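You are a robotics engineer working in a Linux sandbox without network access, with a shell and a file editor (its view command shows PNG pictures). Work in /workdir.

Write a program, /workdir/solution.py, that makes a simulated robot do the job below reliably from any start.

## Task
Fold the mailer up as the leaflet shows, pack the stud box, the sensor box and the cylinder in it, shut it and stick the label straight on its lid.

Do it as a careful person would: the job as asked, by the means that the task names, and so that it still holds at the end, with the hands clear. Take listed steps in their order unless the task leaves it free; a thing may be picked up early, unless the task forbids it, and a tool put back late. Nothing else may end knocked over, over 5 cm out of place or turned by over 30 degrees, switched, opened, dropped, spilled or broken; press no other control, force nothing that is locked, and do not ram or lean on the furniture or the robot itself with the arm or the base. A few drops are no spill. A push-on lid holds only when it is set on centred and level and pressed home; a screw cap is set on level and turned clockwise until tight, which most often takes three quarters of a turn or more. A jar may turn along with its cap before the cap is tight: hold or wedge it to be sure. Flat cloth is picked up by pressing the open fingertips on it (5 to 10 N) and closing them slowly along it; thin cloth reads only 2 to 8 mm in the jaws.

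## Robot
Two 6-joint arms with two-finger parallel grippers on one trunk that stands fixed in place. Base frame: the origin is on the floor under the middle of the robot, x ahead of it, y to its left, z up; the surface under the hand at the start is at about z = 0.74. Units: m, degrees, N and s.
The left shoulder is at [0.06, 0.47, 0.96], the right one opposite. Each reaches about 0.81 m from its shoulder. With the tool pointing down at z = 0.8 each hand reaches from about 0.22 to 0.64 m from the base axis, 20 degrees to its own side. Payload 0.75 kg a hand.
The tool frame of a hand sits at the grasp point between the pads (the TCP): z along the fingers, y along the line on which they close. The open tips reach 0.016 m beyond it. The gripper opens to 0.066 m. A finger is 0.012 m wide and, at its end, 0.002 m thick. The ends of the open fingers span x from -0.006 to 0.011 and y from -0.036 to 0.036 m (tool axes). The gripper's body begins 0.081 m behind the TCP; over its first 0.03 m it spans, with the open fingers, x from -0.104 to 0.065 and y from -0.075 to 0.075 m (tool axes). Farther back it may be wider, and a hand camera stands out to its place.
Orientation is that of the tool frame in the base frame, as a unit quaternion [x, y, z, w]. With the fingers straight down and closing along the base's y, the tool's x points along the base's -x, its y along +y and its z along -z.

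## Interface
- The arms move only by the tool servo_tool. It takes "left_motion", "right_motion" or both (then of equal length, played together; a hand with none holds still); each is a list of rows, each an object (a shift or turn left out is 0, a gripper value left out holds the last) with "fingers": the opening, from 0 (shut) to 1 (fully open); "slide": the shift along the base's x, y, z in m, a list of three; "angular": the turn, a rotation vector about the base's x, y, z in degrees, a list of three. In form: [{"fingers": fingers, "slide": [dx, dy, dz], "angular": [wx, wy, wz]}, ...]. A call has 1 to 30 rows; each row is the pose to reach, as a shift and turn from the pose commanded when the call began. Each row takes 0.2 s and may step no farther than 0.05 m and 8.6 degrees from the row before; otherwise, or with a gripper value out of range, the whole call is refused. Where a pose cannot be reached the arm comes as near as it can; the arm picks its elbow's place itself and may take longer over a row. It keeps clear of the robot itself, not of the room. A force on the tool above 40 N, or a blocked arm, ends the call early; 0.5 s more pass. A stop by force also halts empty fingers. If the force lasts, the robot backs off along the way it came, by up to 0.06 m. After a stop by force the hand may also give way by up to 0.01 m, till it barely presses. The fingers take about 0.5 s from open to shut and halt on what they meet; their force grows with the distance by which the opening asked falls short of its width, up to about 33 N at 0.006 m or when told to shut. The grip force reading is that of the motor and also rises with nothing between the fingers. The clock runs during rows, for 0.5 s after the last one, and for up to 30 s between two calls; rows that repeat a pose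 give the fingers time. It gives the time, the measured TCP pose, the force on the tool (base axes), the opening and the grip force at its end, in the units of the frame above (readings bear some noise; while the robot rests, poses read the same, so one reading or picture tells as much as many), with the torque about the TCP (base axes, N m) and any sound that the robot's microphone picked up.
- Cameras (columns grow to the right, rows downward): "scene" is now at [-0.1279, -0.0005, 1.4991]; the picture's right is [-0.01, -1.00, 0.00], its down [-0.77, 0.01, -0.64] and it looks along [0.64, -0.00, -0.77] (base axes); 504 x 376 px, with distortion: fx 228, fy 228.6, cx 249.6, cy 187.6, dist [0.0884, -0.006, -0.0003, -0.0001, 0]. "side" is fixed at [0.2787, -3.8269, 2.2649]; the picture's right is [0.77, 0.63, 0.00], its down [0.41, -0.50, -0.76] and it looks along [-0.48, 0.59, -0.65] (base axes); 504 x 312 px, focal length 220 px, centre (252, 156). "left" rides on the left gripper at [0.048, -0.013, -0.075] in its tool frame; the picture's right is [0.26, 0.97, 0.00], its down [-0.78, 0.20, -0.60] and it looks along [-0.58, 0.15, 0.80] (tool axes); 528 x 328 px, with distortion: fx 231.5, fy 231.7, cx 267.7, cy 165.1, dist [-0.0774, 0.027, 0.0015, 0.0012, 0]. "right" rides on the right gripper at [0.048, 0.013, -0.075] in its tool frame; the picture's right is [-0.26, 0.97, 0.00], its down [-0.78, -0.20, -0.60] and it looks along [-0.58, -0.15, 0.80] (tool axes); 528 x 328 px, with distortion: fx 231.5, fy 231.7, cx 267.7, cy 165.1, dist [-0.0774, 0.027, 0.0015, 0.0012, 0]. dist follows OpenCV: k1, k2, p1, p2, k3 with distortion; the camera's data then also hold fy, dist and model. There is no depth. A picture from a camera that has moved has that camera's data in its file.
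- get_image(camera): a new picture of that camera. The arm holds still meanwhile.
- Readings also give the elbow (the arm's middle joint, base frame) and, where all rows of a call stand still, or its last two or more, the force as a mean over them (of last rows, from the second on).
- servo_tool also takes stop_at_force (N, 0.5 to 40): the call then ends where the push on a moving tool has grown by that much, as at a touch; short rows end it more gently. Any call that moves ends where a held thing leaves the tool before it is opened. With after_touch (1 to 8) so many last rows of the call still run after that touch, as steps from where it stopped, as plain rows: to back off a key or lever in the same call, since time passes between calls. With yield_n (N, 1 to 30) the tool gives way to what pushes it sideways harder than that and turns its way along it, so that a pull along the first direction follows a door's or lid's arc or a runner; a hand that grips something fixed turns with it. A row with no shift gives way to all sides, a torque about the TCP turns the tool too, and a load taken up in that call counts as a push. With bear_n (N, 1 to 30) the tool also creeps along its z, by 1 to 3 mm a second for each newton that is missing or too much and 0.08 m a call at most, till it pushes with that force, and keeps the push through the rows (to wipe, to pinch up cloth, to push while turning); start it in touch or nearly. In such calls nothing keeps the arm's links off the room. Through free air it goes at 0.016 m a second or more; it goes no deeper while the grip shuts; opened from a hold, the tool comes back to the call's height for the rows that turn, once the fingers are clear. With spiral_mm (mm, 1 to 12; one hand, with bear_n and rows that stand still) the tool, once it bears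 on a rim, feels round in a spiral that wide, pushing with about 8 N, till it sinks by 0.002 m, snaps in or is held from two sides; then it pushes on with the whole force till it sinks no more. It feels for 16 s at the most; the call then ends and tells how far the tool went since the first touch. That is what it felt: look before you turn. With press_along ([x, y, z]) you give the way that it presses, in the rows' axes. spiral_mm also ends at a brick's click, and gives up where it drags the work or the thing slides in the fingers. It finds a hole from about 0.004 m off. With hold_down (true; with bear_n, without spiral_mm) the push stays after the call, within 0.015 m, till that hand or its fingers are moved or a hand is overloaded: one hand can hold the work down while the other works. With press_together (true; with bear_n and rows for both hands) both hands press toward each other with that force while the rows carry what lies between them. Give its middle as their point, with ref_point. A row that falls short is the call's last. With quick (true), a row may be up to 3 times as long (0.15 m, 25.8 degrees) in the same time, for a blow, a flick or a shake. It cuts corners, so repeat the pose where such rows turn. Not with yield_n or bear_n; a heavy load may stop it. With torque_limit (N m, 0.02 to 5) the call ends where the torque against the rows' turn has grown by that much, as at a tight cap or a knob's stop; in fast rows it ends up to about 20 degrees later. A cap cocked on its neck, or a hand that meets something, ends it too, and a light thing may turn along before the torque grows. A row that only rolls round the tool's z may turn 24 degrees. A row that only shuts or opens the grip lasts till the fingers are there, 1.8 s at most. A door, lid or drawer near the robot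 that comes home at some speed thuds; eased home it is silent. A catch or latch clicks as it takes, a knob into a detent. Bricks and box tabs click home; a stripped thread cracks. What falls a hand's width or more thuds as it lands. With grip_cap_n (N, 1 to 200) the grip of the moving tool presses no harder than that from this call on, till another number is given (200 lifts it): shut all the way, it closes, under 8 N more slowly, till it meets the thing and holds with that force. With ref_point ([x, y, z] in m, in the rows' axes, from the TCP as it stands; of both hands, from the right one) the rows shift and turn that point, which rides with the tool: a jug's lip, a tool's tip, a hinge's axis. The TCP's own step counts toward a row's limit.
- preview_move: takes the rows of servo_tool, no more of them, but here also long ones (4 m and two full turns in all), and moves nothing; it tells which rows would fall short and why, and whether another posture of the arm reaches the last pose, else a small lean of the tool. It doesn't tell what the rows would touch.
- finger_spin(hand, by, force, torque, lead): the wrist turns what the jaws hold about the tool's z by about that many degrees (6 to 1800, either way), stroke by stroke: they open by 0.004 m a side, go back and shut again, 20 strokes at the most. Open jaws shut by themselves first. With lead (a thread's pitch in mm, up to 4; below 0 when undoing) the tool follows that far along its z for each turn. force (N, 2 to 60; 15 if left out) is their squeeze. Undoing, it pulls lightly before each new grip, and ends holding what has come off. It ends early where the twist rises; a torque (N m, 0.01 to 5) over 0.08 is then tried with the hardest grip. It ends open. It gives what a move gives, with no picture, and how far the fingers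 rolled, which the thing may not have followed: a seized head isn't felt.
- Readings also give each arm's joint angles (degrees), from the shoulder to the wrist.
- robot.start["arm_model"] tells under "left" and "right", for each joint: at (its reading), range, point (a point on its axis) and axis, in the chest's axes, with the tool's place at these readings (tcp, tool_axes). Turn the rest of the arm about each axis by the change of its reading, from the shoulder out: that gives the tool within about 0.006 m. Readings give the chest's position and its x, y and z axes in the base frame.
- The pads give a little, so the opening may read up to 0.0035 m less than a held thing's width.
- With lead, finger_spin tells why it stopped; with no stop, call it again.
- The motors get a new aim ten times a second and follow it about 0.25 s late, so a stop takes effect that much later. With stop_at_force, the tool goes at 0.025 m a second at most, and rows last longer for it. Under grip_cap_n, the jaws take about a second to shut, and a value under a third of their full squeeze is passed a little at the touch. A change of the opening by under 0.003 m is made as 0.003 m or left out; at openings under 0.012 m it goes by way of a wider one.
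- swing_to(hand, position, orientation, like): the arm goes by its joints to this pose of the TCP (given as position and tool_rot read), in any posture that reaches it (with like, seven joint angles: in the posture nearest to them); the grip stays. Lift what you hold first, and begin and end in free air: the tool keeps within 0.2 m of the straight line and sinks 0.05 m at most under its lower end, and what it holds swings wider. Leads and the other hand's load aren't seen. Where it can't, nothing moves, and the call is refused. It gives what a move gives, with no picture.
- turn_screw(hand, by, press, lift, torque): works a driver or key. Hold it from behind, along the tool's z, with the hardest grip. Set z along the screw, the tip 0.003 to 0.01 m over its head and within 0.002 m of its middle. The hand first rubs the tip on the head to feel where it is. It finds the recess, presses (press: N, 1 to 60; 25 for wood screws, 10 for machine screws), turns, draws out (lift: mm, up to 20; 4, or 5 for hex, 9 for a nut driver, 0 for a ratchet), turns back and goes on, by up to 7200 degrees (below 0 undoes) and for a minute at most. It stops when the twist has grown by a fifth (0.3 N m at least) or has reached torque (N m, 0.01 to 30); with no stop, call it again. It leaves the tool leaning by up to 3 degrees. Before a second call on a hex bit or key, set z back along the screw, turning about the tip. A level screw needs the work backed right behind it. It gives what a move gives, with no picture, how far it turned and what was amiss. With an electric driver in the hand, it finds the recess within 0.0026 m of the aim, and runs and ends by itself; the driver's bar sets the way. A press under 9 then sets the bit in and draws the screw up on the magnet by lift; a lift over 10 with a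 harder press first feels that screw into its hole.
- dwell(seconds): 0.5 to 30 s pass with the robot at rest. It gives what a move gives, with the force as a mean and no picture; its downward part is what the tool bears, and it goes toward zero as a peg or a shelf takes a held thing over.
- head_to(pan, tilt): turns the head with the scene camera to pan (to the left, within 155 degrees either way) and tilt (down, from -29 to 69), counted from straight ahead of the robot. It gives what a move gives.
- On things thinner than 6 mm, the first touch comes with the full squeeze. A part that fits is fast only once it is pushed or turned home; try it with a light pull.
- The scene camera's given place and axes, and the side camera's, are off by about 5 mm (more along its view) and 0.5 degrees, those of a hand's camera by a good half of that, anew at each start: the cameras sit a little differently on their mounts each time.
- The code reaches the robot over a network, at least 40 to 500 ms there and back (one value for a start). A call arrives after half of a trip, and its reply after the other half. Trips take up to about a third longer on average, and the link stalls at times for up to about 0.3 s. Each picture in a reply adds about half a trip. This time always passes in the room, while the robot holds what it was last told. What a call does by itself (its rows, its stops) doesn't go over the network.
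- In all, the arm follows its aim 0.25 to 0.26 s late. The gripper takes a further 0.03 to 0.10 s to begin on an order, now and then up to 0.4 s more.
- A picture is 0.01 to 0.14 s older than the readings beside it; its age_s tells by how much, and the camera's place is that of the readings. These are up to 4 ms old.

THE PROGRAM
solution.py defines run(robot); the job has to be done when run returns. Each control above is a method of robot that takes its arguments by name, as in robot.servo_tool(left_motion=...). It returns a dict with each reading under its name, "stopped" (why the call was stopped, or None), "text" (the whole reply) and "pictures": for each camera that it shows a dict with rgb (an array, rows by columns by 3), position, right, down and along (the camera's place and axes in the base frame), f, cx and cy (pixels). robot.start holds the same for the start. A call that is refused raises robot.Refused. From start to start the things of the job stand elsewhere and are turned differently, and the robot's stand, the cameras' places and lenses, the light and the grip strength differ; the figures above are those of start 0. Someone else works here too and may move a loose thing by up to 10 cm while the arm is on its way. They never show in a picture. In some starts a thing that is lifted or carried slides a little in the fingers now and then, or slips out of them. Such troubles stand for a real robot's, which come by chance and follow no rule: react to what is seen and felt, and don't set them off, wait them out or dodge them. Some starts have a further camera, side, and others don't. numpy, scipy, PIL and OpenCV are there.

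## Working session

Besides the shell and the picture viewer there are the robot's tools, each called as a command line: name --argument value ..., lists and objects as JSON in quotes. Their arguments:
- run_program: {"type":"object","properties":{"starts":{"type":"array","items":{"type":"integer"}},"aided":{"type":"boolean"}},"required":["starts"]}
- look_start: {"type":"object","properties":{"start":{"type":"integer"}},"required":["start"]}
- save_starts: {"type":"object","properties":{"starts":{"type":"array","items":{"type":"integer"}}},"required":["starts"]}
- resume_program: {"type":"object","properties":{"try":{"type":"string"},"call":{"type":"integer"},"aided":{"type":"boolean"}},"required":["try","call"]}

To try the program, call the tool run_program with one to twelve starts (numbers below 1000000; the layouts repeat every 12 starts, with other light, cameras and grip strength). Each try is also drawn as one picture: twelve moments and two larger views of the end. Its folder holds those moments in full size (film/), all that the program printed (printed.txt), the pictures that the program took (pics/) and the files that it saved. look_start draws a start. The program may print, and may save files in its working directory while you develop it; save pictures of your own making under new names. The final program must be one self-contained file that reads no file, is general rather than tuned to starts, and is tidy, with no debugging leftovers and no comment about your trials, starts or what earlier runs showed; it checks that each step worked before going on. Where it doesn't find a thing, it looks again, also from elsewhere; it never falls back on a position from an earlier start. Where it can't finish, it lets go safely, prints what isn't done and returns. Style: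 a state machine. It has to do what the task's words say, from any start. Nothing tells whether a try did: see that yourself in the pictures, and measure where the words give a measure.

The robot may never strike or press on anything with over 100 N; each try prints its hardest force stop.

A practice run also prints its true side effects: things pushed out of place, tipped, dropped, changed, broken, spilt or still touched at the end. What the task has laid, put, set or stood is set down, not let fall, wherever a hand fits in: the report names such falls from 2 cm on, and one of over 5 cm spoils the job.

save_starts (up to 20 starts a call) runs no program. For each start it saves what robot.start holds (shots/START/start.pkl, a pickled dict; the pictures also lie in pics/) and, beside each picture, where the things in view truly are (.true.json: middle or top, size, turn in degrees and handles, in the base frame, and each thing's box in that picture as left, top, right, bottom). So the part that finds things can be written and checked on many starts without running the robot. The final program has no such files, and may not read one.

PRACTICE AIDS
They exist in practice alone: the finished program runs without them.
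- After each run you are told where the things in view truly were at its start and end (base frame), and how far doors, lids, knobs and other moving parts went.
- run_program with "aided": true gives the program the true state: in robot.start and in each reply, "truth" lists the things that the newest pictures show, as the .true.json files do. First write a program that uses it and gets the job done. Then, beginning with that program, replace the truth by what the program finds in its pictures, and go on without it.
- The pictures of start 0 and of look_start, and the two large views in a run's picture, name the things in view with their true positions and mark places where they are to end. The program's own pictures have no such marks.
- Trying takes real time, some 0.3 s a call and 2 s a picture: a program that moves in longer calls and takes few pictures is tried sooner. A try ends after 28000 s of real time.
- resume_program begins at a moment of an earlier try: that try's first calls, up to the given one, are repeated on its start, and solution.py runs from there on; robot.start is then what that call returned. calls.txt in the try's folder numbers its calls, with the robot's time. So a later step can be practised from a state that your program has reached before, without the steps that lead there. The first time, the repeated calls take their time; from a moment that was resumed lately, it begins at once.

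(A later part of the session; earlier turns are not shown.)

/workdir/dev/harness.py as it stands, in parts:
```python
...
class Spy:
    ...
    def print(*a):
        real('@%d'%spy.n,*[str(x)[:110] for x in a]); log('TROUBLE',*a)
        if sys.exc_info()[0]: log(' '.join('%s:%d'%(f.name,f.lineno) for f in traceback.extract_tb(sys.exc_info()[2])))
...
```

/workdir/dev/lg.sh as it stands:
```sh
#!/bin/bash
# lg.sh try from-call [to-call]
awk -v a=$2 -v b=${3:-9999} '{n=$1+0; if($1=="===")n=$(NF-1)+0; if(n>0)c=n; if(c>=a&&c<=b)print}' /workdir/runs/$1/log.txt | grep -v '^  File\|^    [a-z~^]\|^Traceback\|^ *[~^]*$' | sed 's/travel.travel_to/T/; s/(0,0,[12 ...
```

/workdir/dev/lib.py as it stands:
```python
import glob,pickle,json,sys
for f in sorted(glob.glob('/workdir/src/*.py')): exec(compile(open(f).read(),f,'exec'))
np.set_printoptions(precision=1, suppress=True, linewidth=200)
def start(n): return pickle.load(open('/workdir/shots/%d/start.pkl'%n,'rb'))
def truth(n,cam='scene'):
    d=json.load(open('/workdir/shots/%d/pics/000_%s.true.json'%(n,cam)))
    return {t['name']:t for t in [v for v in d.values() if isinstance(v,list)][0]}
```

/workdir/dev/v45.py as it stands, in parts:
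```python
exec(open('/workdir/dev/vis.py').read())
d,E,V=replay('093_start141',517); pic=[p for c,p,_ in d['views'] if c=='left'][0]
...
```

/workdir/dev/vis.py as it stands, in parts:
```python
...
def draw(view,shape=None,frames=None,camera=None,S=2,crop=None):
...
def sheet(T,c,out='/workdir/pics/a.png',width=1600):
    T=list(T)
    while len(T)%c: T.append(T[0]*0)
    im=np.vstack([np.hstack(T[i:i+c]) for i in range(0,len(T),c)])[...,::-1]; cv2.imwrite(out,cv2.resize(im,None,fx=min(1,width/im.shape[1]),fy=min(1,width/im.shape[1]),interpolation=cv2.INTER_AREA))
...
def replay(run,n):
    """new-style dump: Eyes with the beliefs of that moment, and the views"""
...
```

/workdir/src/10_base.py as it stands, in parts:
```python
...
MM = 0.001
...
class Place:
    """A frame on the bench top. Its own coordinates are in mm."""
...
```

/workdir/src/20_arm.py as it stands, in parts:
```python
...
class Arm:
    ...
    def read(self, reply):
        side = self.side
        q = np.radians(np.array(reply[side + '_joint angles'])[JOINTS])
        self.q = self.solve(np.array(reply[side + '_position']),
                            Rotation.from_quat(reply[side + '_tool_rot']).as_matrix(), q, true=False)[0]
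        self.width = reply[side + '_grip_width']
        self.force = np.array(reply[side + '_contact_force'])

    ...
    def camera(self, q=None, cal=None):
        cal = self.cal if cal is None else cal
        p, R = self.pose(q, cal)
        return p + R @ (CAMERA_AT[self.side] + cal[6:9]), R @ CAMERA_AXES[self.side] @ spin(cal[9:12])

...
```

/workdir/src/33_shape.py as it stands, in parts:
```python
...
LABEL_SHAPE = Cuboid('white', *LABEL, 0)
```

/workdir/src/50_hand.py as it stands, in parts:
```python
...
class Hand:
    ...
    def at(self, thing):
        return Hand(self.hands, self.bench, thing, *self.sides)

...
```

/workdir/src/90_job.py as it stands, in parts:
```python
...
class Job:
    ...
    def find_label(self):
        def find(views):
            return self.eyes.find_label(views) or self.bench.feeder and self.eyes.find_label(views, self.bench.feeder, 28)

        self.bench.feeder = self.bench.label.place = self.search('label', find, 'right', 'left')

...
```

```bash
cd /workdir; cat src/45_eyes.py; cat dev/vis.py; sed -n 1,176p src/33_shape.py
```

```text
# ---------------------------------------------------------------- keeping track of the things

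class Eyes:
    """Takes pictures and brings the bench's beliefs up to date."""

    def __init__(self, hands, bench):
        self.hands, self.bench = hands, bench
        self.balances, self.scene_error = {}, np.zeros(6)

    def shoot(self, name):
        picture = self.hands.robot.get_image(camera=name)['pictures'][name]
        if name not in self.balances:
            self.balances[name] = View(picture, self.hands.arms, name).bench_balance()
        view = View(picture, self.hands.arms, name, self.balances[name])
        if name == 'scene':
            view.camera = nudged(view.given, self.scene_error)
        return view

    def posed(self, place):
        return mailer_frames(place, self.bench.folds)

    def find_blank(self, views):
        """Seeks the mailer all over the bench. Gives its place, or None."""
        share, place = MAILER.seek(self.posed, Place(0.36, 0.08, 0), views, (180, 240), 8, np.arange(-72, 73, 4))
        return MAILER.refine(self.posed, place, views, (10, 6, 4, 3)) if share > 0.35 else None

    def calibrate(self, views):
        """Finds the errors of the arms and cameras from many views of the mailer at rest."""
        arms, place = self.hands.arms, self.bench.mailer.place
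        mounts = {side: fit_mount([view for view in views if view.name == side]) for side in SIDES}
        for rough in (True, False):
            sightings = []
            for view in views:
                (c, R), weights, match = fit_camera(view, self.posed(place), rough)
                sightings += [(view, (place.local(c), place.R.T @ R), weights)] * (match > 25)
            if min(sum(view.name == side for view, _, _ in sightings) for side in SIDES) < 3:
                raise Trouble('the hand cameras do not see the mailer')
            cals, self.scene_error, place = fit_errors(arms, self.scene_error, sightings, place, mounts)
            for side in SIDES:
                arms[side].cal = cals[side].copy()
            for view in views:
                view.camera = view.arm.camera(view.q) if view.arm else nudged(view.given, self.scene_error)
        self.bench.mailer.place = place

    def see_mailer(self, changed):
        """Finds the mailer's place and folds; `changed` gives the former angles of folds that should just have changed."""
        bench, views = self.bench, [self.shoot(name) for name in ('scene', *SIDES)]
        colours = [view.colour('card') for view in views]

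        def match(place, folds):
            frames = mailer_frames(place, folds)
            return sum(MAILER.match(frames, view, colour) for view, colour in zip(views, colours))

        guesses, before, hoped = [], {**bench.folds, **changed}, dict(bench.folds)
        for folds in (hoped, before) if hoped != before else (hoped,):
            pose = functools.partial(mailer_frames, folds=folds)
            found = MAILER.seek(pose, bench.mailer.place, views[:1], (120, 120), 6, np.arange(-40, 41, 4))[1]
            for place, trust in ((bench.mailer.place, 12), (found, 0)):
                place = MAILER.refine(pose, place, views, (8, 5, 3))
                guesses.append((match(place, folds) + trust, place, folds))
        _, place, folds = max(guesses, key=lambda guess: guess[0])

        def doubt(name, angle):
            return min(abs(angle - hoped[name]), abs(angle - before[name]) + 8) / 12

        for steps in (np.arange(-45, 46, 5), np.arange(-18, 19, 3)):
            for name in [name for name in PANELS if name in changed and 'top' not in name]:
                tried = [{**folds, name: folds[name] + step} for step in steps]
                if name == 'back':
                    tried += [{**option, 'lid': folds['lid'] - step} for option, step in zip(tried, steps)]
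                folds = max(tried, key=lambda option: match(place, option) - doubt(name, option[name]))
        loose = [name for name in PANELS if name in changed or abs(folds[name]) > 4 and name not in bench.locked]

        def unpack(x):
            return place.shifted(*x[:3]), {**folds, **dict(zip(loose, x[3:]))}

        x = MAILER.fit(lambda x: mailer_frames(*unpack(x)), [0, 0, 0] + [folds[name] for name in loose],
                       [0.005, 0.005, 3] + [8 if name in changed else 3 for name in loose], views, (7, 4, 3, 2))[0]
        place, folds = unpack(x)
        if match(place, folds) < 25:
            raise Trouble('the mailer is not to be seen')
        bench.mailer.place = place
        bench.folds.update(folds)

    def find_item(self, name, views, around, reach=(8, 8)):
        """Seeks an item, flat or on edge, within reach of the place where it is expected. Gives its place, or None."""
        others, found = self.bench.blocks(without=[name, 'bench', 'deck', *PANELS]), []
        views = [view.without(others.values()) for view in views]
        for size, doubt in zip(stances(name), (0, 0.25)):
            shape = ITEM_SHAPES[size]
            rough = shape.seek(shape.at, around, views, reach, 8, np.arange(-90, 90, 15))[1]
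            for (start, trust), view in itertools.product(((around, 0.05), (rough, 0)), views):
                share, place = shape.seek(shape.at, start, [view], (24, 24), 4, np.arange(-24, 25, 6))
                found += [(share + trust - doubt, shape, place, view)] * bool(share > 0.3)
        if not found:
            return None
        _, shape, place, view = max(found, key=lambda option: option[0])
        return shape.refine(shape.at, place, [view], (6, 4, 2, 2))

    def find_held(self, size, side, grip):
        """How far (mm) an item has slid along itself and upward in a hand; `grip` is its own pose in the tool frame."""
        shape, view = ITEM_SHAPES[size], self.shoot(side)
        p, R = view.arm.pose()

        def frames(x):
            axes = R @ grip[1] @ rot('y', x[2])
            return axes @ shape.turns, p + R @ (grip[0] + grip[1] @ [x[0], x[3], x[1]] * MM) + shape.middles * MM @ axes.T

        colour = cv2.morphologyEx(view.colour(shape.colour), cv2.MORPH_CLOSE, np.ones((31, 31)))
        rough = max(itertools.product(range(-16, 17, 4), (-8, -4, 0), [0], [0]),
                    key=lambda x: shape.match(frames(x), view, colour) - 0.2 * np.hypot(*x[:2]))
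        return shape.fit(frames, np.array(rough, float), [5, 3, 3, 1], [view], (5, 3, 2), play=[1e-4] * 6)[0][:2]

    def find_label(self, views, around=Place(0.42, -0.30, 0, FEEDER_HEIGHT * MM), reach=200, rise=0.0):
        """Seeks the label at the height of a place and within reach of it. Gives its place, or None."""
        views = [view.without([self.bench.blocks()['leaflet']]) for view in views] if reach > 30 else views
        share, place = LABEL_SHAPE.seek(LABEL_SHAPE.at, around, views, (reach, reach), 4, np.linspace(-1, 1, 25) * min(reach, 60))
        found = share > (0.55 if reach > 30 else 0.4)
        return LABEL_SHAPE.refine(LABEL_SHAPE.at, place, views, (6, 4, 2, 2), rise) if found else None

    def find_held_label(self, views, around, grip):
        """Seeks the label as it droops from fingers at a point over a place. Gives the place under it, or None."""
        level = unit(grip * [1, 1, 0])

        def frames(place, droop=17, roll=0):
            turn = spin(np.radians(droop) * np.cross(level, [0, 0, 1]) + np.radians(roll) * level)
            return (place.R @ turn)[None], place.world(grip - turn @ (grip * [1, 1, 0]))[None]

        share, place = LABEL_SHAPE.seek(frames, around, views, (24, 24), 4, np.arange(-24, 25, 2))
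        x = LABEL_SHAPE.fit(lambda x: frames(place.shifted(*x[:4]), *x[4:]), np.array([0, 0, 0, 0, 17.0, 0]),
                            [0.01, 0.01, 5, 0.002, 4, 4], views, (8, 6, 4, 2))[0]
        return place.shifted(*x[:3]) if share > 0.3 else None
exec(open('/workdir/dev/lib.py').read())
TRUE={'back wall':'back','front wall':'front','lid':'lid','tuck flap':'flap','outer wall':'outer','wall top':'top','inner wall':'inner','lid wing':'wing'}
def short(n): return ''.join(w[0] for w in n.split()).capitalize() if ' ' in n else n[:2]
def tfolds(truth,since=-1):
    o={}
    for n,t in truth.items():
        if 'now' in t and n.startswith('mailer ') and t.get('n',1e9)>=since:
            n=n[7:]; p=''
            if n.startswith(('left','right')): p,n=n.split(' ',1); p+=' '
            o[p+TRUE.get(n,n)]=t['now']
    return o
def tplace(t,turn=0): return Place(*t['centre'][:2],wrap(t['yaw']+turn))
ARMS={}
def load(run,n):
    d=pickle.load(open('/workdir/runs/%s/see_%04d.pkl'%(run,n),'rb')); k=int(run.split('start')[1].split('_')[0])
    if k not in ARMS:
        st=start(k) if k<32 else start(k%12); ARMS[k]={s:Arm(st,s) for s in SIDES}
    for s,(q,cal,w,l) in d['arms'].items(): a=ARMS[k][s]; a.q,a.cal,a.width,a.load=q,cal.copy(),w,l
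    d['A']=ARMS[k]; return d
def sees(run,tag=None):
    for f in sorted(glob.glob('/workdir/runs/%s/see_*.pkl'%run)):
        d=load(run,int(f[-8:-4]))
        if tag is None or d['tag'] in tag.split(): yield d
def draw(view,shape=None,frames=None,camera=None,S=2,crop=None):
    im=np.clip(view.rgb*1.3,0,255)*(0.45+0.55*view.clear[...,None]); im[...,1]+=25*(1-view.clear); c=camera or view.camera
    if view.name=='scene':
        S=S*3; m=view.project(frames[1].mean(0) if crop is None else crop,c); o=np.clip(m-[88,60],0,[504-176,376-110]).astype(int); im=im[o[1]:o[1]+110,o[0]:o[0]+176]
    else: o=np.zeros(2)
    im=cv2.resize(im.astype(np.uint8),None,fx=S,fy=S,interpolation=cv2.INTER_CUBIC)[:328*S//(3 if view.name=='scene' else 1)].copy()
    if shape:
        pl,p,_,_,out=shape.rim(frames,view,c)
        for (u,v),k in zip((view.project(shape.placed(frames,pl,p),c)-o+.5)*S-.5,out):
            if abs(u)+abs(v)<1e4: cv2.circle(im,(int(u*16),int(v*16)),20,(0,255,0) if k else (255,0,255),-1,cv2.LINE_AA,4)
    return im if view.name=='scene' else im[::-1,::-1]
def sheet(T,c,out='/workdir/pics/a.png',width=1600):
    T=list(T)
    while len(T)%c: T.append(T[0]*0)
    im=np.vstack([np.hstack(T[i:i+c]) for i in range(0,len(T),c)])[...,::-1]; cv2.imwrite(out,cv2.resize(im,None,fx=min(1,width/im.shape[1]),fy=min(1,width/im.shape[1]),interpolation=cv2.INTER_AREA))
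class Fake:
    """plays recorded pictures to Eyes"""
    def __init__(s): s.robot=s
    def set(s,d,cals=None):
        s.arms=d['A']; s.P={c:p for c,p,_ in d['views']}
        for k in SIDES: s.arms[k].cal=np.zeros(15) if cals is None else cals[k].copy()
    def get_image(s,camera): return {'pictures':{camera:s.P[camera]}}
def eyes_for(run):
    cals,se,bal,off=pickle.load(open('/workdir/dev/cals.pkl','rb'))[run]; H=Fake(); E=Eyes(H,Bench()); E.balances,E.scene_error=bal,se; return H,E,cals,off
def replay(run,n):
    """new-style dump: Eyes with the beliefs of that moment, and the views"""
    d=load(run,n); H=Fake(); H.arms=d['A']; E=Eyes(H,Bench()); B=E.bench; E.balances,E.scene_error=d['bal'],d['se']; P=lambda p:p and Place(*p)
    B.mailer.place=P(d['mailer']); B.folds.update(d['folds']); B.label.place=B.feeder=P(d['label']); B.locked=d['locked']
    for k,v in d['items'].items(): B.items[k].place=P(v)
    V=[]
    for c,p,arms in d['views']:
        for h,(q,w) in arms.items(): H.arms[h].q,H.arms[h].width=q,w
        H.P={c:p}; V.append(E.shoot(c))
    H.P={c:p for c,p,_ in d['views']}
    return d,E,V
def grey(a,view): 
    im=np.repeat(((a+1)*127).astype(np.uint8)[...,None],3,2); return im if view.name=='scene' else im[::-1,::-1]


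# ---------------------------------------------------------------- shapes in pictures

class Shape:
    """Flat convex plates of one colour. They are posed by frames: a turn and a shift for each plate."""

    def __init__(self, colour, outlines, thickness, step, keep=lambda x, y: True):
        self.colour, self.half = colour, thickness / 2 * MM
        self.bounds = np.zeros((len(outlines), max(map(len, outlines)), 3))
        rows = []
        for plate, outline in enumerate(outlines):
            corners = np.array(outline, float)
            for k, (a, b) in enumerate(zip(corners, np.roll(corners, -1, 0))):
                along = unit(b - a)
                out = np.array([along[1], -along[0]])
                out *= np.sign(out @ (a - corners.mean(0)))
                self.bounds[plate, k] = (*out, -out @ a * MM)
                n = round(np.linalg.norm(b - a) / step)
                rows += [(plate, *p * MM, 0, *along, 0, *out, 0) for p in np.linspace(a, b, 2 * n + 1)[1::2] if keep(*p)]
        rows = np.array(rows)
        self.plates, self.points, self.tangents, self.outward = rows[:, 0].astype(int), rows[:, 1:4], rows[:, 4:7], rows[:, 7:]

    def rim(self, frames, view, camera):
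        """The edges that a view shows: their plates, points on those, ways along and across, and which lie on the outline."""
        (R, t), c = frames, camera[0]
        turns = R[self.plates]
        points, along, outward = (np.einsum('nij,nj->ni', turns, v) for v in (self.points, self.tangents, self.outward))
        rays = points + t[self.plates] - c
        across = unit(np.cross(along, rays))
        across *= np.where((across * outward).sum(1) < 0, -1, 1)[:, None]
        face = self.half * np.sign((across * turns[:, :, 2]).sum(1))[:, None]
        reach = np.linalg.norm(rays, axis=1)
        probes = (rays + face * turns[:, :, 2] + across * (2 * reach / view.lens[0])[:, None]) @ R
        eyes = np.einsum('pij,pi->pj', R, c - t)[:, None]
        s = -eyes[..., 2] / (probes[..., 2] + 1e-12)
        hits = (eyes + s[..., None] * probes)[..., :2] @ self.bounds[:, :, :2].transpose(0, 2, 1) + self.bounds[:, None, :, 2]
        behind = np.where((hits <= 0).all(2) & (s > 0), (s - 1) * reach, np.inf)
        gap, backing = behind.min(0), behind.argmin(0)
        height, slant = (np.abs((R[backing, :, 2] * v).sum(1)) for v in (rays + c - t[backing], turns[:, :, 2]))
        seen = np.isinf(gap) | (gap > -5 * MM - 4 * reach / view.lens[0]) & ((slant < 0.9) | (height > 8 * MM))
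        seen &= (rays @ camera[1][:, 2] > 0.03) & (np.abs((along * rays).sum(1)) < 0.95 * reach)
        return self.plates[seen], (self.points + face * [0, 0, 1])[seen], along[seen], across[seen], np.isinf(gap[seen])

    @staticmethod
    def placed(frames, plates, points):
        return np.einsum('nij,nj->ni', frames[0][plates], points) + frames[1][plates]

    def match(self, frames, view, colour, camera=None):
        """How well a view bears out the edges: the colour has to end at the outline, and the shade to change at the rest."""
        camera = camera or view.camera
        plates, points, along, across, outline = self.rim(frames, view, camera)
        if not len(plates):
            return 0.0
        points = self.placed(frames, plates, points)
        uv, n = view.normals(points, along, across, camera)
        pixel = np.linalg.norm(points - camera[0], axis=1) / view.lens[0]
        line = uv[:, None] + (np.maximum(3 * MM / pixel, 1.2)[:, None] * [-2.5, -1, 1, 2.5])[..., None] * n[:, None]
        kind, shade = view.sample(colour, line), np.log(view.sample(view.gray, line) + 8)
        known = view.sample(view.clear, line).min(1)
        edge = np.where(outline, kind @ [0.25, 0.25, -0.25, -0.25] - 0.25,
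                        np.minimum(np.abs(shade[:, 1] - shade[:, 2]) / 0.2, 1) * 0.5 * (kind.min(1) > 0) - 0.2)
        return float(known @ (edge + 0.5 * np.minimum(kind[:, 0], 0)))

    def edges(self, frames, view, camera, colour, radius):
        """Seeks the edges within a radius (m). Gives plates, points, pixels, normals, offsets and weights of those found."""
        plates, points, along, across, outline = self.rim(frames, view, camera)
        if not len(plates):
            return plates, points, np.zeros((0, 2)), np.zeros((0, 2)), np.zeros(0), np.zeros(0)
        world = self.placed(frames, plates, points)
        uv, n = view.normals(world, along, across, camera)
        pixel = np.linalg.norm(world - camera[0], axis=1) / view.lens[0]
        limit = np.clip(radius / pixel, 1.5, 20)
        s = np.arange(-np.ceil(limit.max()) - 2, np.ceil(limit.max()) + 2.1, 0.5)
        line = uv[:, None] + s[None, :, None] * n[:, None]
        kind, clear, rgb = (view.sample(image, line) for image in (colour, view.clear, view.rgb))
        slope = np.linalg.norm(rgb[:, 5:-3] - rgb[:, 3:-5], axis=2)
        fits = np.where(outline[:, None], kind[:, 8:] < 0.1, (kind[:, 8:] > 0) & (slope > 0.08 * rgb[:, 4:-4].mean(2)))
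        fits &= (kind[:, :-8] > 0.1) & (clear[:, 8:] > 0.9) & (np.abs(s[4:-4]) <= limit[:, None])
        score = slope * fits * np.exp(-0.5 * (s[4:-4] / limit[:, None]) ** 2)
        peak = np.clip(score.argmax(1), 1, score.shape[1] - 2)
        a, b, c = (slope[np.arange(len(peak)), peak + k] for k in (-1, 0, 1))
        offset = s[4:-4][peak] + 0.25 * np.clip((c - a) / np.maximum(2 * b - a - c, 1e-3), -2, 2)
        weight = np.where(outline, 1, 0.5) / np.hypot(0.4, 1.0 * MM / pixel)
        found = score.max(1) > 1.5
        return [v[found] for v in (plates, points, uv, n, offset, weight)]

    def fit(self, pose, mean, spread, views, radii, start=None, play=None):
        """The values, near mean, for which the frames pose(values) best fit the edges in the views.

        Each camera may shift and turn by its play. Also gives the cameras' changes and the information matrix."""
        count, colours = len(mean), [view.colour(self.colour) for view in views]
        spread = np.r_[spread, np.ravel([play or CAMERA_PLAY[view.name] for view in views])]
        mean = np.r_[mean, np.zeros(6 * len(views))]
        x = mean.copy()
        x[:count] = x[:count] if start is None else start
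        for radius in radii:
            frames, J, r = pose(x[:count]), [], []
            others = [pose(x[:count] + 1e-3 * step) for step in np.diag(spread[:count])]
            for k, (view, colour) in enumerate(zip(views, colours)):
                own = slice(count + 6 * k, count + 6 * k + 6)
                camera = nudged(view.camera, x[own])
                plates, points, uv, n, offset, weight = self.edges(frames, view, camera, colour, radius * MM)
                moves = [view.project(self.placed(f, plates, points), camera) for f in others]
                moves += [view.project(self.placed(frames, plates, points), nudged(view.camera, x[own] + 1e-3 * step))
                          for step in np.diag(spread[own])]
                rows = np.zeros((len(uv), len(x)))
                rows[:, np.r_[:count, own]] = (((np.array(moves) - uv) * n).sum(2) * weight * 1e3).T
                J.append(rows / SAMPLE_NOISE)
                r.append(offset * weight / SAMPLE_NOISE)
            J, r, z = np.vstack(J), np.concatenate(r), (x - mean) / spread
            z, information = robust_step(J, r + J @ z, max(1.0, radius / 4) / SAMPLE_NOISE, np.eye(len(x)))
            x = mean + z * spread
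        return x[:count], x[count:].reshape(-1, 6), information / np.outer(spread, spread)

    def seek(self, pose, place, views, reach, step, turns):
        """Tries the frames pose(place) at all shifts within reach (mm along x and y) and at several turns.

        Gives the share of the outline that fits at the best place, and that place."""
        xs, ys = (np.arange(-(r // step), r // step + 1) * step * MM for r in reach)
        shifts = np.stack(np.meshgrid(xs, ys, [0.0]), -1).reshape(-1, 1, 3)
        scores, shown = np.zeros((2, len(turns), len(shifts)))
        for view in views:
            size = 2 * int(4 * MM * view.lens[0] / np.linalg.norm(place.origin - view.camera[0])) + 1
            colour = cv2.morphologyEx(view.colour(self.colour), cv2.MORPH_CLOSE, np.ones((size, size)))
            for i, turn in enumerate(turns):
                frames = pose(place.shifted(0, 0, turn))
                plates, points, _, across, outline = self.rim(frames, view, view.camera)
                pick = np.flatnonzero(outline)[::1 + outline.sum() // 60]
                points, across = self.placed(frames, plates[pick], points[pick]), across[pick] * 1.3 * step * MM
                if len(pick):
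                    inner, outer = (view.project(shifts + points + d * across) for d in (-1, 1))
                    clear, inner, outer = view.sample(view.clear, outer), view.sample(colour, inner), view.sample(colour, outer)
                    scores[i] += (np.minimum(inner, -outer) * clear).mean(1)
                    shown[i] += clear.mean(1)
        scores /= shown + 0.2
        i, k = np.unravel_index(scores.argmax(), scores.shape)
        return scores[i, k], place.shifted(*shifts[k, 0, :2], turns[i])

    def refine(self, pose, place, views, radii, rise=0.0):
        """The place, near a given one, at which the frames pose(place) fit the views best."""
        change = self.fit(lambda x: pose(place.shifted(*x)), np.zeros(4), [0.01, 0.01, 5, rise + 1e-5], views, radii)[0]
        return place.shifted(*change)


def rectangle(length, width):
    return mirrored([(-length / 2, width / 2), (length / 2, width / 2)])


class Cuboid(Shape):
    """A block that stands on the bench; with no height, a sheet."""

    def __init__(self, colour, length, width, height):
        faces = [(np.eye(3), [0, 0, height], length, width)]
        for s in (1, -1) if height else ():
            faces += [(rot('y', 90), [s * length / 2, 0, height / 2], height, width),
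                      (rot('x', 90), [0, s * width / 2, height / 2], length, height)]
        super().__init__(colour, [rectangle(*face[2:]) for face in faces], 0, 6)
        self.turns, self.middles = (np.array([face[k] for face in faces]) for k in (0, 1))

    def at(self, place):
        return place.R @ self.turns, place.world(self.middles)


def mailer_frames(place, folds):
    R, t = map(np.array, zip(*panel_frames(folds).values()))
    return place.R @ R, place.world(t + R[:, :, 2] * CARD / 2)


SAMPLE_NOISE = 2.5                            # edge points err together, so each counts for less
CAMERA_PLAY = {name: [shift * MM] * 3 + [np.radians(turn)] * 3
               for name, shift, turn in (('scene', 1.5, 0.1), ('left', 1.5, 0.4), ('right', 1.5, 0.4))}
MAILER = Shape('card', [panel[3] for panel in PANELS.values()], CARD, 8,
               lambda x, y: not (abs(y) > 229 and 15 < abs(x) < 45 or x < -119 and abs(y) < 13))
ITEM_SHAPES = {size: Cuboid('orange' if name == 'sensor box' else 'plain', *size) for name in ITEMS for size in stances(name)}
LABEL_SHAPE = Cuboid('white', *LABEL, 0)
```

```bash
cd /workdir
cat > dev/c30.py <<'E'
exec(open('/workdir/dev/vis.py').read())
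T=[]
for run,n in (('098_start148',600),('098_start148',647),('098_start150',543)):
    d,E,V=replay(run,n); v=V[-1]; t=d['truth']['label']; P=Place(*d['label'])
    r=E.find_label([v],P,20,4*MM); r2=E.find_label([v],P,20,12*MM)
    print(run,n,'prior',P,'fit',r,round(r.rise*1000),r2,round(r2.rise*1000),'true',t['centre'],t['yaw'],'cam',v.camera[0].round(3),np.degrees(v.q).round(0))
    T+=[draw(v,LABEL_SHAPE,LABEL_SHAPE.at(P)),draw(v,LABEL_SHAPE,LABEL_SHAPE.at(r))]
sheet(T,2)
E
python3 dev/c30.py; grep '  cal' runs/098_start148/log.txt
```

```text
098_start148 600 prior (0.2619, -0.2610, -13.7) fit (0.2743, -0.2776, -12.4) 74 (0.2685, -0.2627, -12.3) 82 true [0.262, -0.262, 0.815] -103.0 cam [ 0.2 -0.1  0.9] [ 66.  50.  81. 120.  32. -46.]
098_start148 647 prior (0.2620, -0.2622, -13.7) fit (0.2710, -0.2720, -12.0) 78 (0.2686, -0.2641, -12.1) 82 true [0.262, -0.263, 0.815] -103.0 cam [ 0.2 -0.1  0.9] [ 66.  50.  80. 120.  31. -46.]
098_start150 543 prior (0.5329, -0.3011, 35.8) fit (0.5292, -0.3030, 36.2) 74 (0.5290, -0.3028, 36.1) 73 true [0.529, -0.3, 0.815] -53.0 cam [ 0.6 -0.4  0.9] [ -7.  61.  51.  46. 105. 142.]
  cal (0.2967, 0.1485, 30.4) true(0,0,1,a0.6,t0) off [3.7 2.5] [-0.4 -0.2  0.9 -0.5 -1.5  1.4] [-1.3  0.3 -0.6  2.1  2.7  1.9]
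```

View /workdir/pics/a.png

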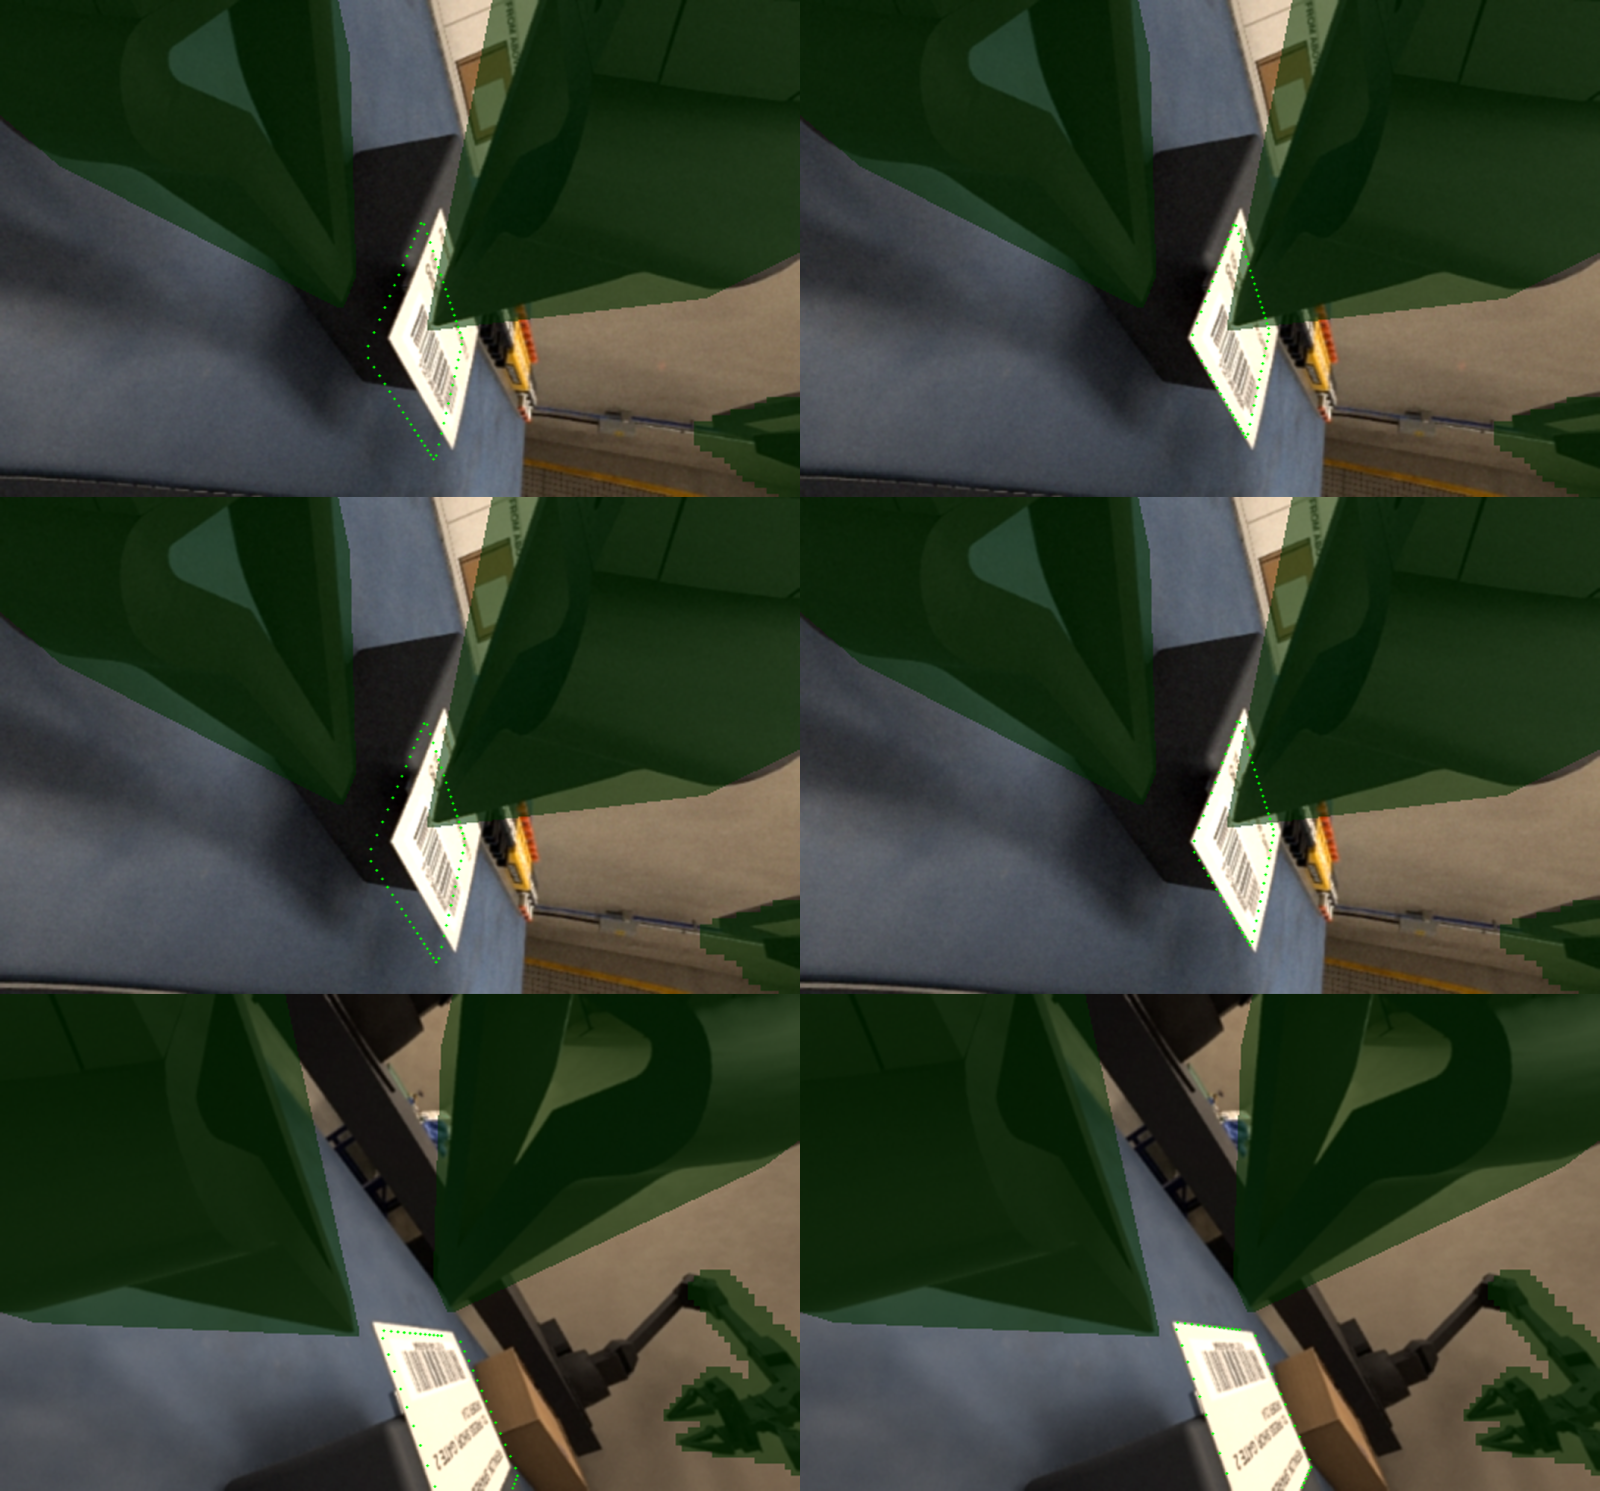

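```bash
cd /workdir; W=200 dev/lg.sh 098_start148 679 720 | grep -v 'stops so far' | head -30; cat dev/dry.py; cat dev/lib.py
```

```text
679 SEE (0.3519, 0.0789, 2.0) !Lw:77/95 !Rw:75/95 ; m(1,3,1,a-0,t0)  | 
  heldlabel 681 (-0.0018, 0.0093, -2.4) (0.3516, 0.0602, 2.1) true(-4,13,60,a-3.1,t26)
682 step.lay_label m(4,-3,1,a1,t0)  | l(-26,3,110)e(0,0,-0)f(-3,4,5)w0
683 step.lay_label m(4,-4,1,a2,t0) Li=92 | l(-29,7,71)e(-2,0,-0)f(-2,3,-3)w0
684 T m(4,-4,1,a1,t0)  | r(-2,-50,114)e(-2,0,-2)f(-4,-6,-0)w50
685 lay_label.dab m(4,-5,1,a1,t0)  | r(-1,-39,79)e(-1,1,-1)f(-3,-5,1)w50
688 lay_label.dab m(5,-5,1,a2,t0)  | r(-1,-39,69)e(-1,1,1)f(1,2,2)w50
689 dab.press m(5,-5,1,a2,t0)  | r(-1,-39,67)e(-1,1,-1)f(1,0,11)w50
690 lay_label.grip m(5,-5,1,a1,t0) fl=88 li=91 | l(-27,5,74)e(0,-2,3)f(0,-0,-2)w6
691 step.lay_label m(5,-5,1,a1,t0)  | l(-34,31,91)e(-1,0,-2)f(2,-1,-4)w6
692 step.lay_label m(5,-5,1,a1,t0)  | l(-43,74,150)e(-1,0,-2)f(3,-2,-4)w6
693 let_go.relax m(5,-5,1,a1,t0)  | r(-1,-39,66)e(-0,0,0)f(1,-1,8)w50
694 lay_label.let_go m(5,-5,1,a1,t0)  | r(-1,-69,125)e(-0,0,-1)f(5,7,-2)w50
=== press label call 694 t=1272
695 T m(5,-5,1,a1,t0)  | l(27,235,151)e(-1,1,1)f(-2,-1,-2)w66
696 T m(5,-5,1,a1,t0)  | r(12,-236,150)e(0,-0,-0)f(4,4,-1)w66
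699 SEE (0.3546, 0.0745, 2.8) li:89 !Lw:77/95 !Rw:73/95 ;   | 
  label 702 ['scene', 'left', 'right'] (0.3493, 0.0596, 3.1) true(0,1,-2,a0.9,t2) 66
703 T   | l(-7,6,117)e(-1,0,1)f(-4,4,1)w50
704 press_label.dab   | l(-7,-15,81)e(-1,-1,1)f(-2,4,1)w50
708 press_label.dab   | l(-5,-15,70)e(1,0,2)f(-0,-2,2)w50
709 dab.press   | l(-5,-14,70)e(1,0,2)f(-0,-1,11)w50
710 let_go.relax   | l(-5,-14,70)e(0,0,0)f(4,-5,-1)w50
711 press_label.let_go   | l(-4,-13,83)e(1,2,-2)f(-1,-0,-3)w50
712 press_label.dab   | l(-6,6,78)e(0,1,-2)f(1,-2,-2)w50
714 press_label.dab   | l(-7,5,70)e(-1,-0,2)f(1,0,2)w50
715 dab.press   | l(-7,5,69)e(-1,-0,1)f(-0,0,10)w50
716 let_go.relax   | l(-7,5,69)e(-0,-0,0)f(3,-2,-2)w50
717 press_label.let_go   | l(-7,5,84)e(-0,0,1)f(-1,-1,-3)w50
718 press_label.dab   | l(-5,24,80)e(1,1,1)f(4,-5,-2)w50
"""dry run of the states: reach, deck and hand-hand gaps, with no robot"""
exec(open('/workdir/dev/lib.py').read())
import traceback,collections
class R:
    def __init__(s,n): s.start=start(n)
class Eyes:
    def __init__(s,h,b): s.h,s.b=h,b
    def shoot(s,n): return None
    def calibrate(s,v): pass
    def see_mailer(s,c): pass
    def posed(s,p): pass
    def find_blank(s,v): t=CTX['truth']['mailer']; return Place(*t['centre'][:2],t['yaw']+90)
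    def find_label(s,v,around=None,reach=0,*a): return None if reach==8 else around or Place(*LABELS[CTX['n']%12],.075)
    def find_held_label(s,v,a,g): return a
    def find_held(s,*a): return 0,0
    def find_item(s,n,v,around=None,reach=(8,8)):
        if reach[0]<200: return None if reach[1]==72 else around
        t=next(truth(k,c)[n] for k in range(CTX['n']%12,32,12) for c in('scene','left','right') if n in truth(k,c)); return Place(*t['centre'][:2],wrap(t['yaw'],180))
MAILER.refine=lambda f,p,*a:p
R.Refused=KeyboardInterrupt
WARN=collections.defaultdict(list); CTX={}
def who(): return '.'.join([f.name for f in traceback.extract_stack()[:-2] if f.name not in('play','stay','<lambda>','go','move','shift','trace','sweep','travel','travel_to')][-2:])
def width():
    for f in traceback.walk_stack(None):
        if f[0].f_code.co_name=='gripped_size': return ITEMS[f[0].f_locals['name']][1]*MM
        if f[0].f_code.co_name=='take_label': return 0.0005
    return .005
def fplay(self,plans,fingers=None,loads=None,**o):
    b=CTX['job'].bench; B=b.blocks(['bench','label',*PANELS,*ITEMS]); n=max(map(len,plans.values())); S={}
    for h in SIDES:
        a=self[h]; plan=np.array(plans.get(h,[a.q])); plan=plan[(np.arange(n)*len(plan))//n]
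        if fingers and h in fingers: a.width=max(np.atleast_1d(fingers[h])[-1],width())
        S[h]=a.spheres(plan,a.width)
        if h in plans:
            g=gaps(*S[h],B).min((0,1))
            for k,x in zip(B,g):
                if x<.006: WARN[(who(),h,k)].append(x*1000)
            m=np.degrees(np.minimum(plan-a.limits[:,0],a.limits[:,1]-plan).min(0)); 
            if m.min()<8: WARN[(who(),h,'joint%d'%m.argmin())].append(m.min())
            if np.degrees(plan[:,2].min())<30: WARN[(who(),h,'elbow')].append(np.degrees(plan[:,2].min()))
            if np.degrees(np.abs(plan[:,4]).min())<10: WARN[(who(),h,'wrist0')].append(np.degrees(np.abs(plan[:,4]).min()))
            a.q=a.goal=plan[-1].copy()
    g=(np.linalg.norm(S['left'][0][:,:,None]-S['right'][0][:,None],axis=-1)-S['left'][1][:,None]-S['right'][1]).min()
    if g<.012: WARN[(who(),'both','gap')].append(g*1000)
    self.clicks+=1; CTX['t']+=.2*n+1
def fallows(self,side,qs):
    P=Place(0,0,0); return gaps(*self[side].spheres(np.array(qs)-self[side].cal[:6],.026),dict(a=block(P,((-300,142),(-900,900),(0,160))),b=block(P,((0,168),(-550,-390),(0,160))))).min()>0
Hands.allows=fallows; Hands.play=fplay; Hands.dwell=lambda s,t:None
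def make(n,rng,at):
    job=Job(R(n)); CTX.update(job=job,t=0,n=n,truth=truth(n))
    for h in SIDES:
        a=job.hands[h]; a.cal[:6]=np.radians(rng.uniform(-1,1,6)*[1,1,1,4,4,4]); a.q=a.goal=a.reach(*rest_pose(h))
    job.bench.feeder=job.bench.label.place=Place(*LABELS[n%12],.075)
    job.mailer.place=at(job).shifted(*rng.uniform(-1,1,3)*[.008,.016,4]); return job
def lab(n):
    for k in range(n,32,12):
        for c in('scene','right'):
            t=truth(k,c).get('label')
            if t: return (*t['centre'][:2],wrap(t['yaw']+90))
LABELS=[lab(n) for n in range(12)]
def dry(states,at,folds={},N=24,pre=None):
    WARN.clear(); fails=collections.Counter()
    for i in range(N):
        job=make(i%12,np.random.default_rng(i),at); job.folds.update(folds)
        if pre: pre(job,i)
        try:
            for s in states: getattr(job,s)()
        except Trouble as e:
            fails[(' '.join('%s:%d'%(f.name,f.lineno) for f in traceback.extract_tb(e.__traceback__)[1:4]),str(e)[:28])]+=1
    print(states,'t=%.0f'%CTX['t'])
    for k,v in fails.items(): print('  FAIL',v,k)
    for k,v in WARN.items(): print('  ',*k,'n=%d min %.0f'%(len(v),min(v)))
ENDS=dict(back=72,lid=-48,front=78)
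if __name__=='__main__':
    A=sys.argv[1:]
    if 'b' in A: dry(['back_wall'],lambda j:j.station(.315,.06))
    if 'f' in A: dry(['front_wall'],lambda j:j.station(.405,.06),dict(back=72,lid=-48))
    if 's' in A: dry(['right_ears','left_side','left_lock','right_side','right_lock'],lambda j:j.station(.405,.06),ENDS)
    BOX={**ENDS,'back':90,'front':90,**{s+' '+p:90 for s in SIDES for p in('outer','top','inner','front ear','back ear')}}
    if 'c' in A: dry(['flap','wings','shut','label'],lambda j:Place(.355,.08,0),BOX)
    if 'all' in A:
        Hands.settle=lambda *a,**k:None
        for n in map(int,A[1:]):
            job=make(n,np.random.default_rng(n),lambda j:Place(0,0,0)); job.mailer.place=None; state='survey'; P=[]
            while state!='done': P.append(state); state=job.step(state)
            print(n,len(P),'t=%.0f'%CTX['t'])
        for k,v in WARN.items():
            if min(v)<0: print('  ',*k,'n=%d min %.0f'%(len(v),min(v)))
import glob,pickle,json,sys
for f in sorted(glob.glob('/workdir/src/*.py')): exec(compile(open(f).read(),f,'exec'))
np.set_printoptions(precision=1, suppress=True, linewidth=200)
def start(n): return pickle.load(open('/workdir/shots/%d/start.pkl'%n,'rb'))
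def truth(n,cam='scene'):
    d=json.load(open('/workdir/shots/%d/pics/000_%s.true.json'%(n,cam)))
    return {t['name']:t for t in [v for v in d.values() if isinstance(v,list)][0]}
```

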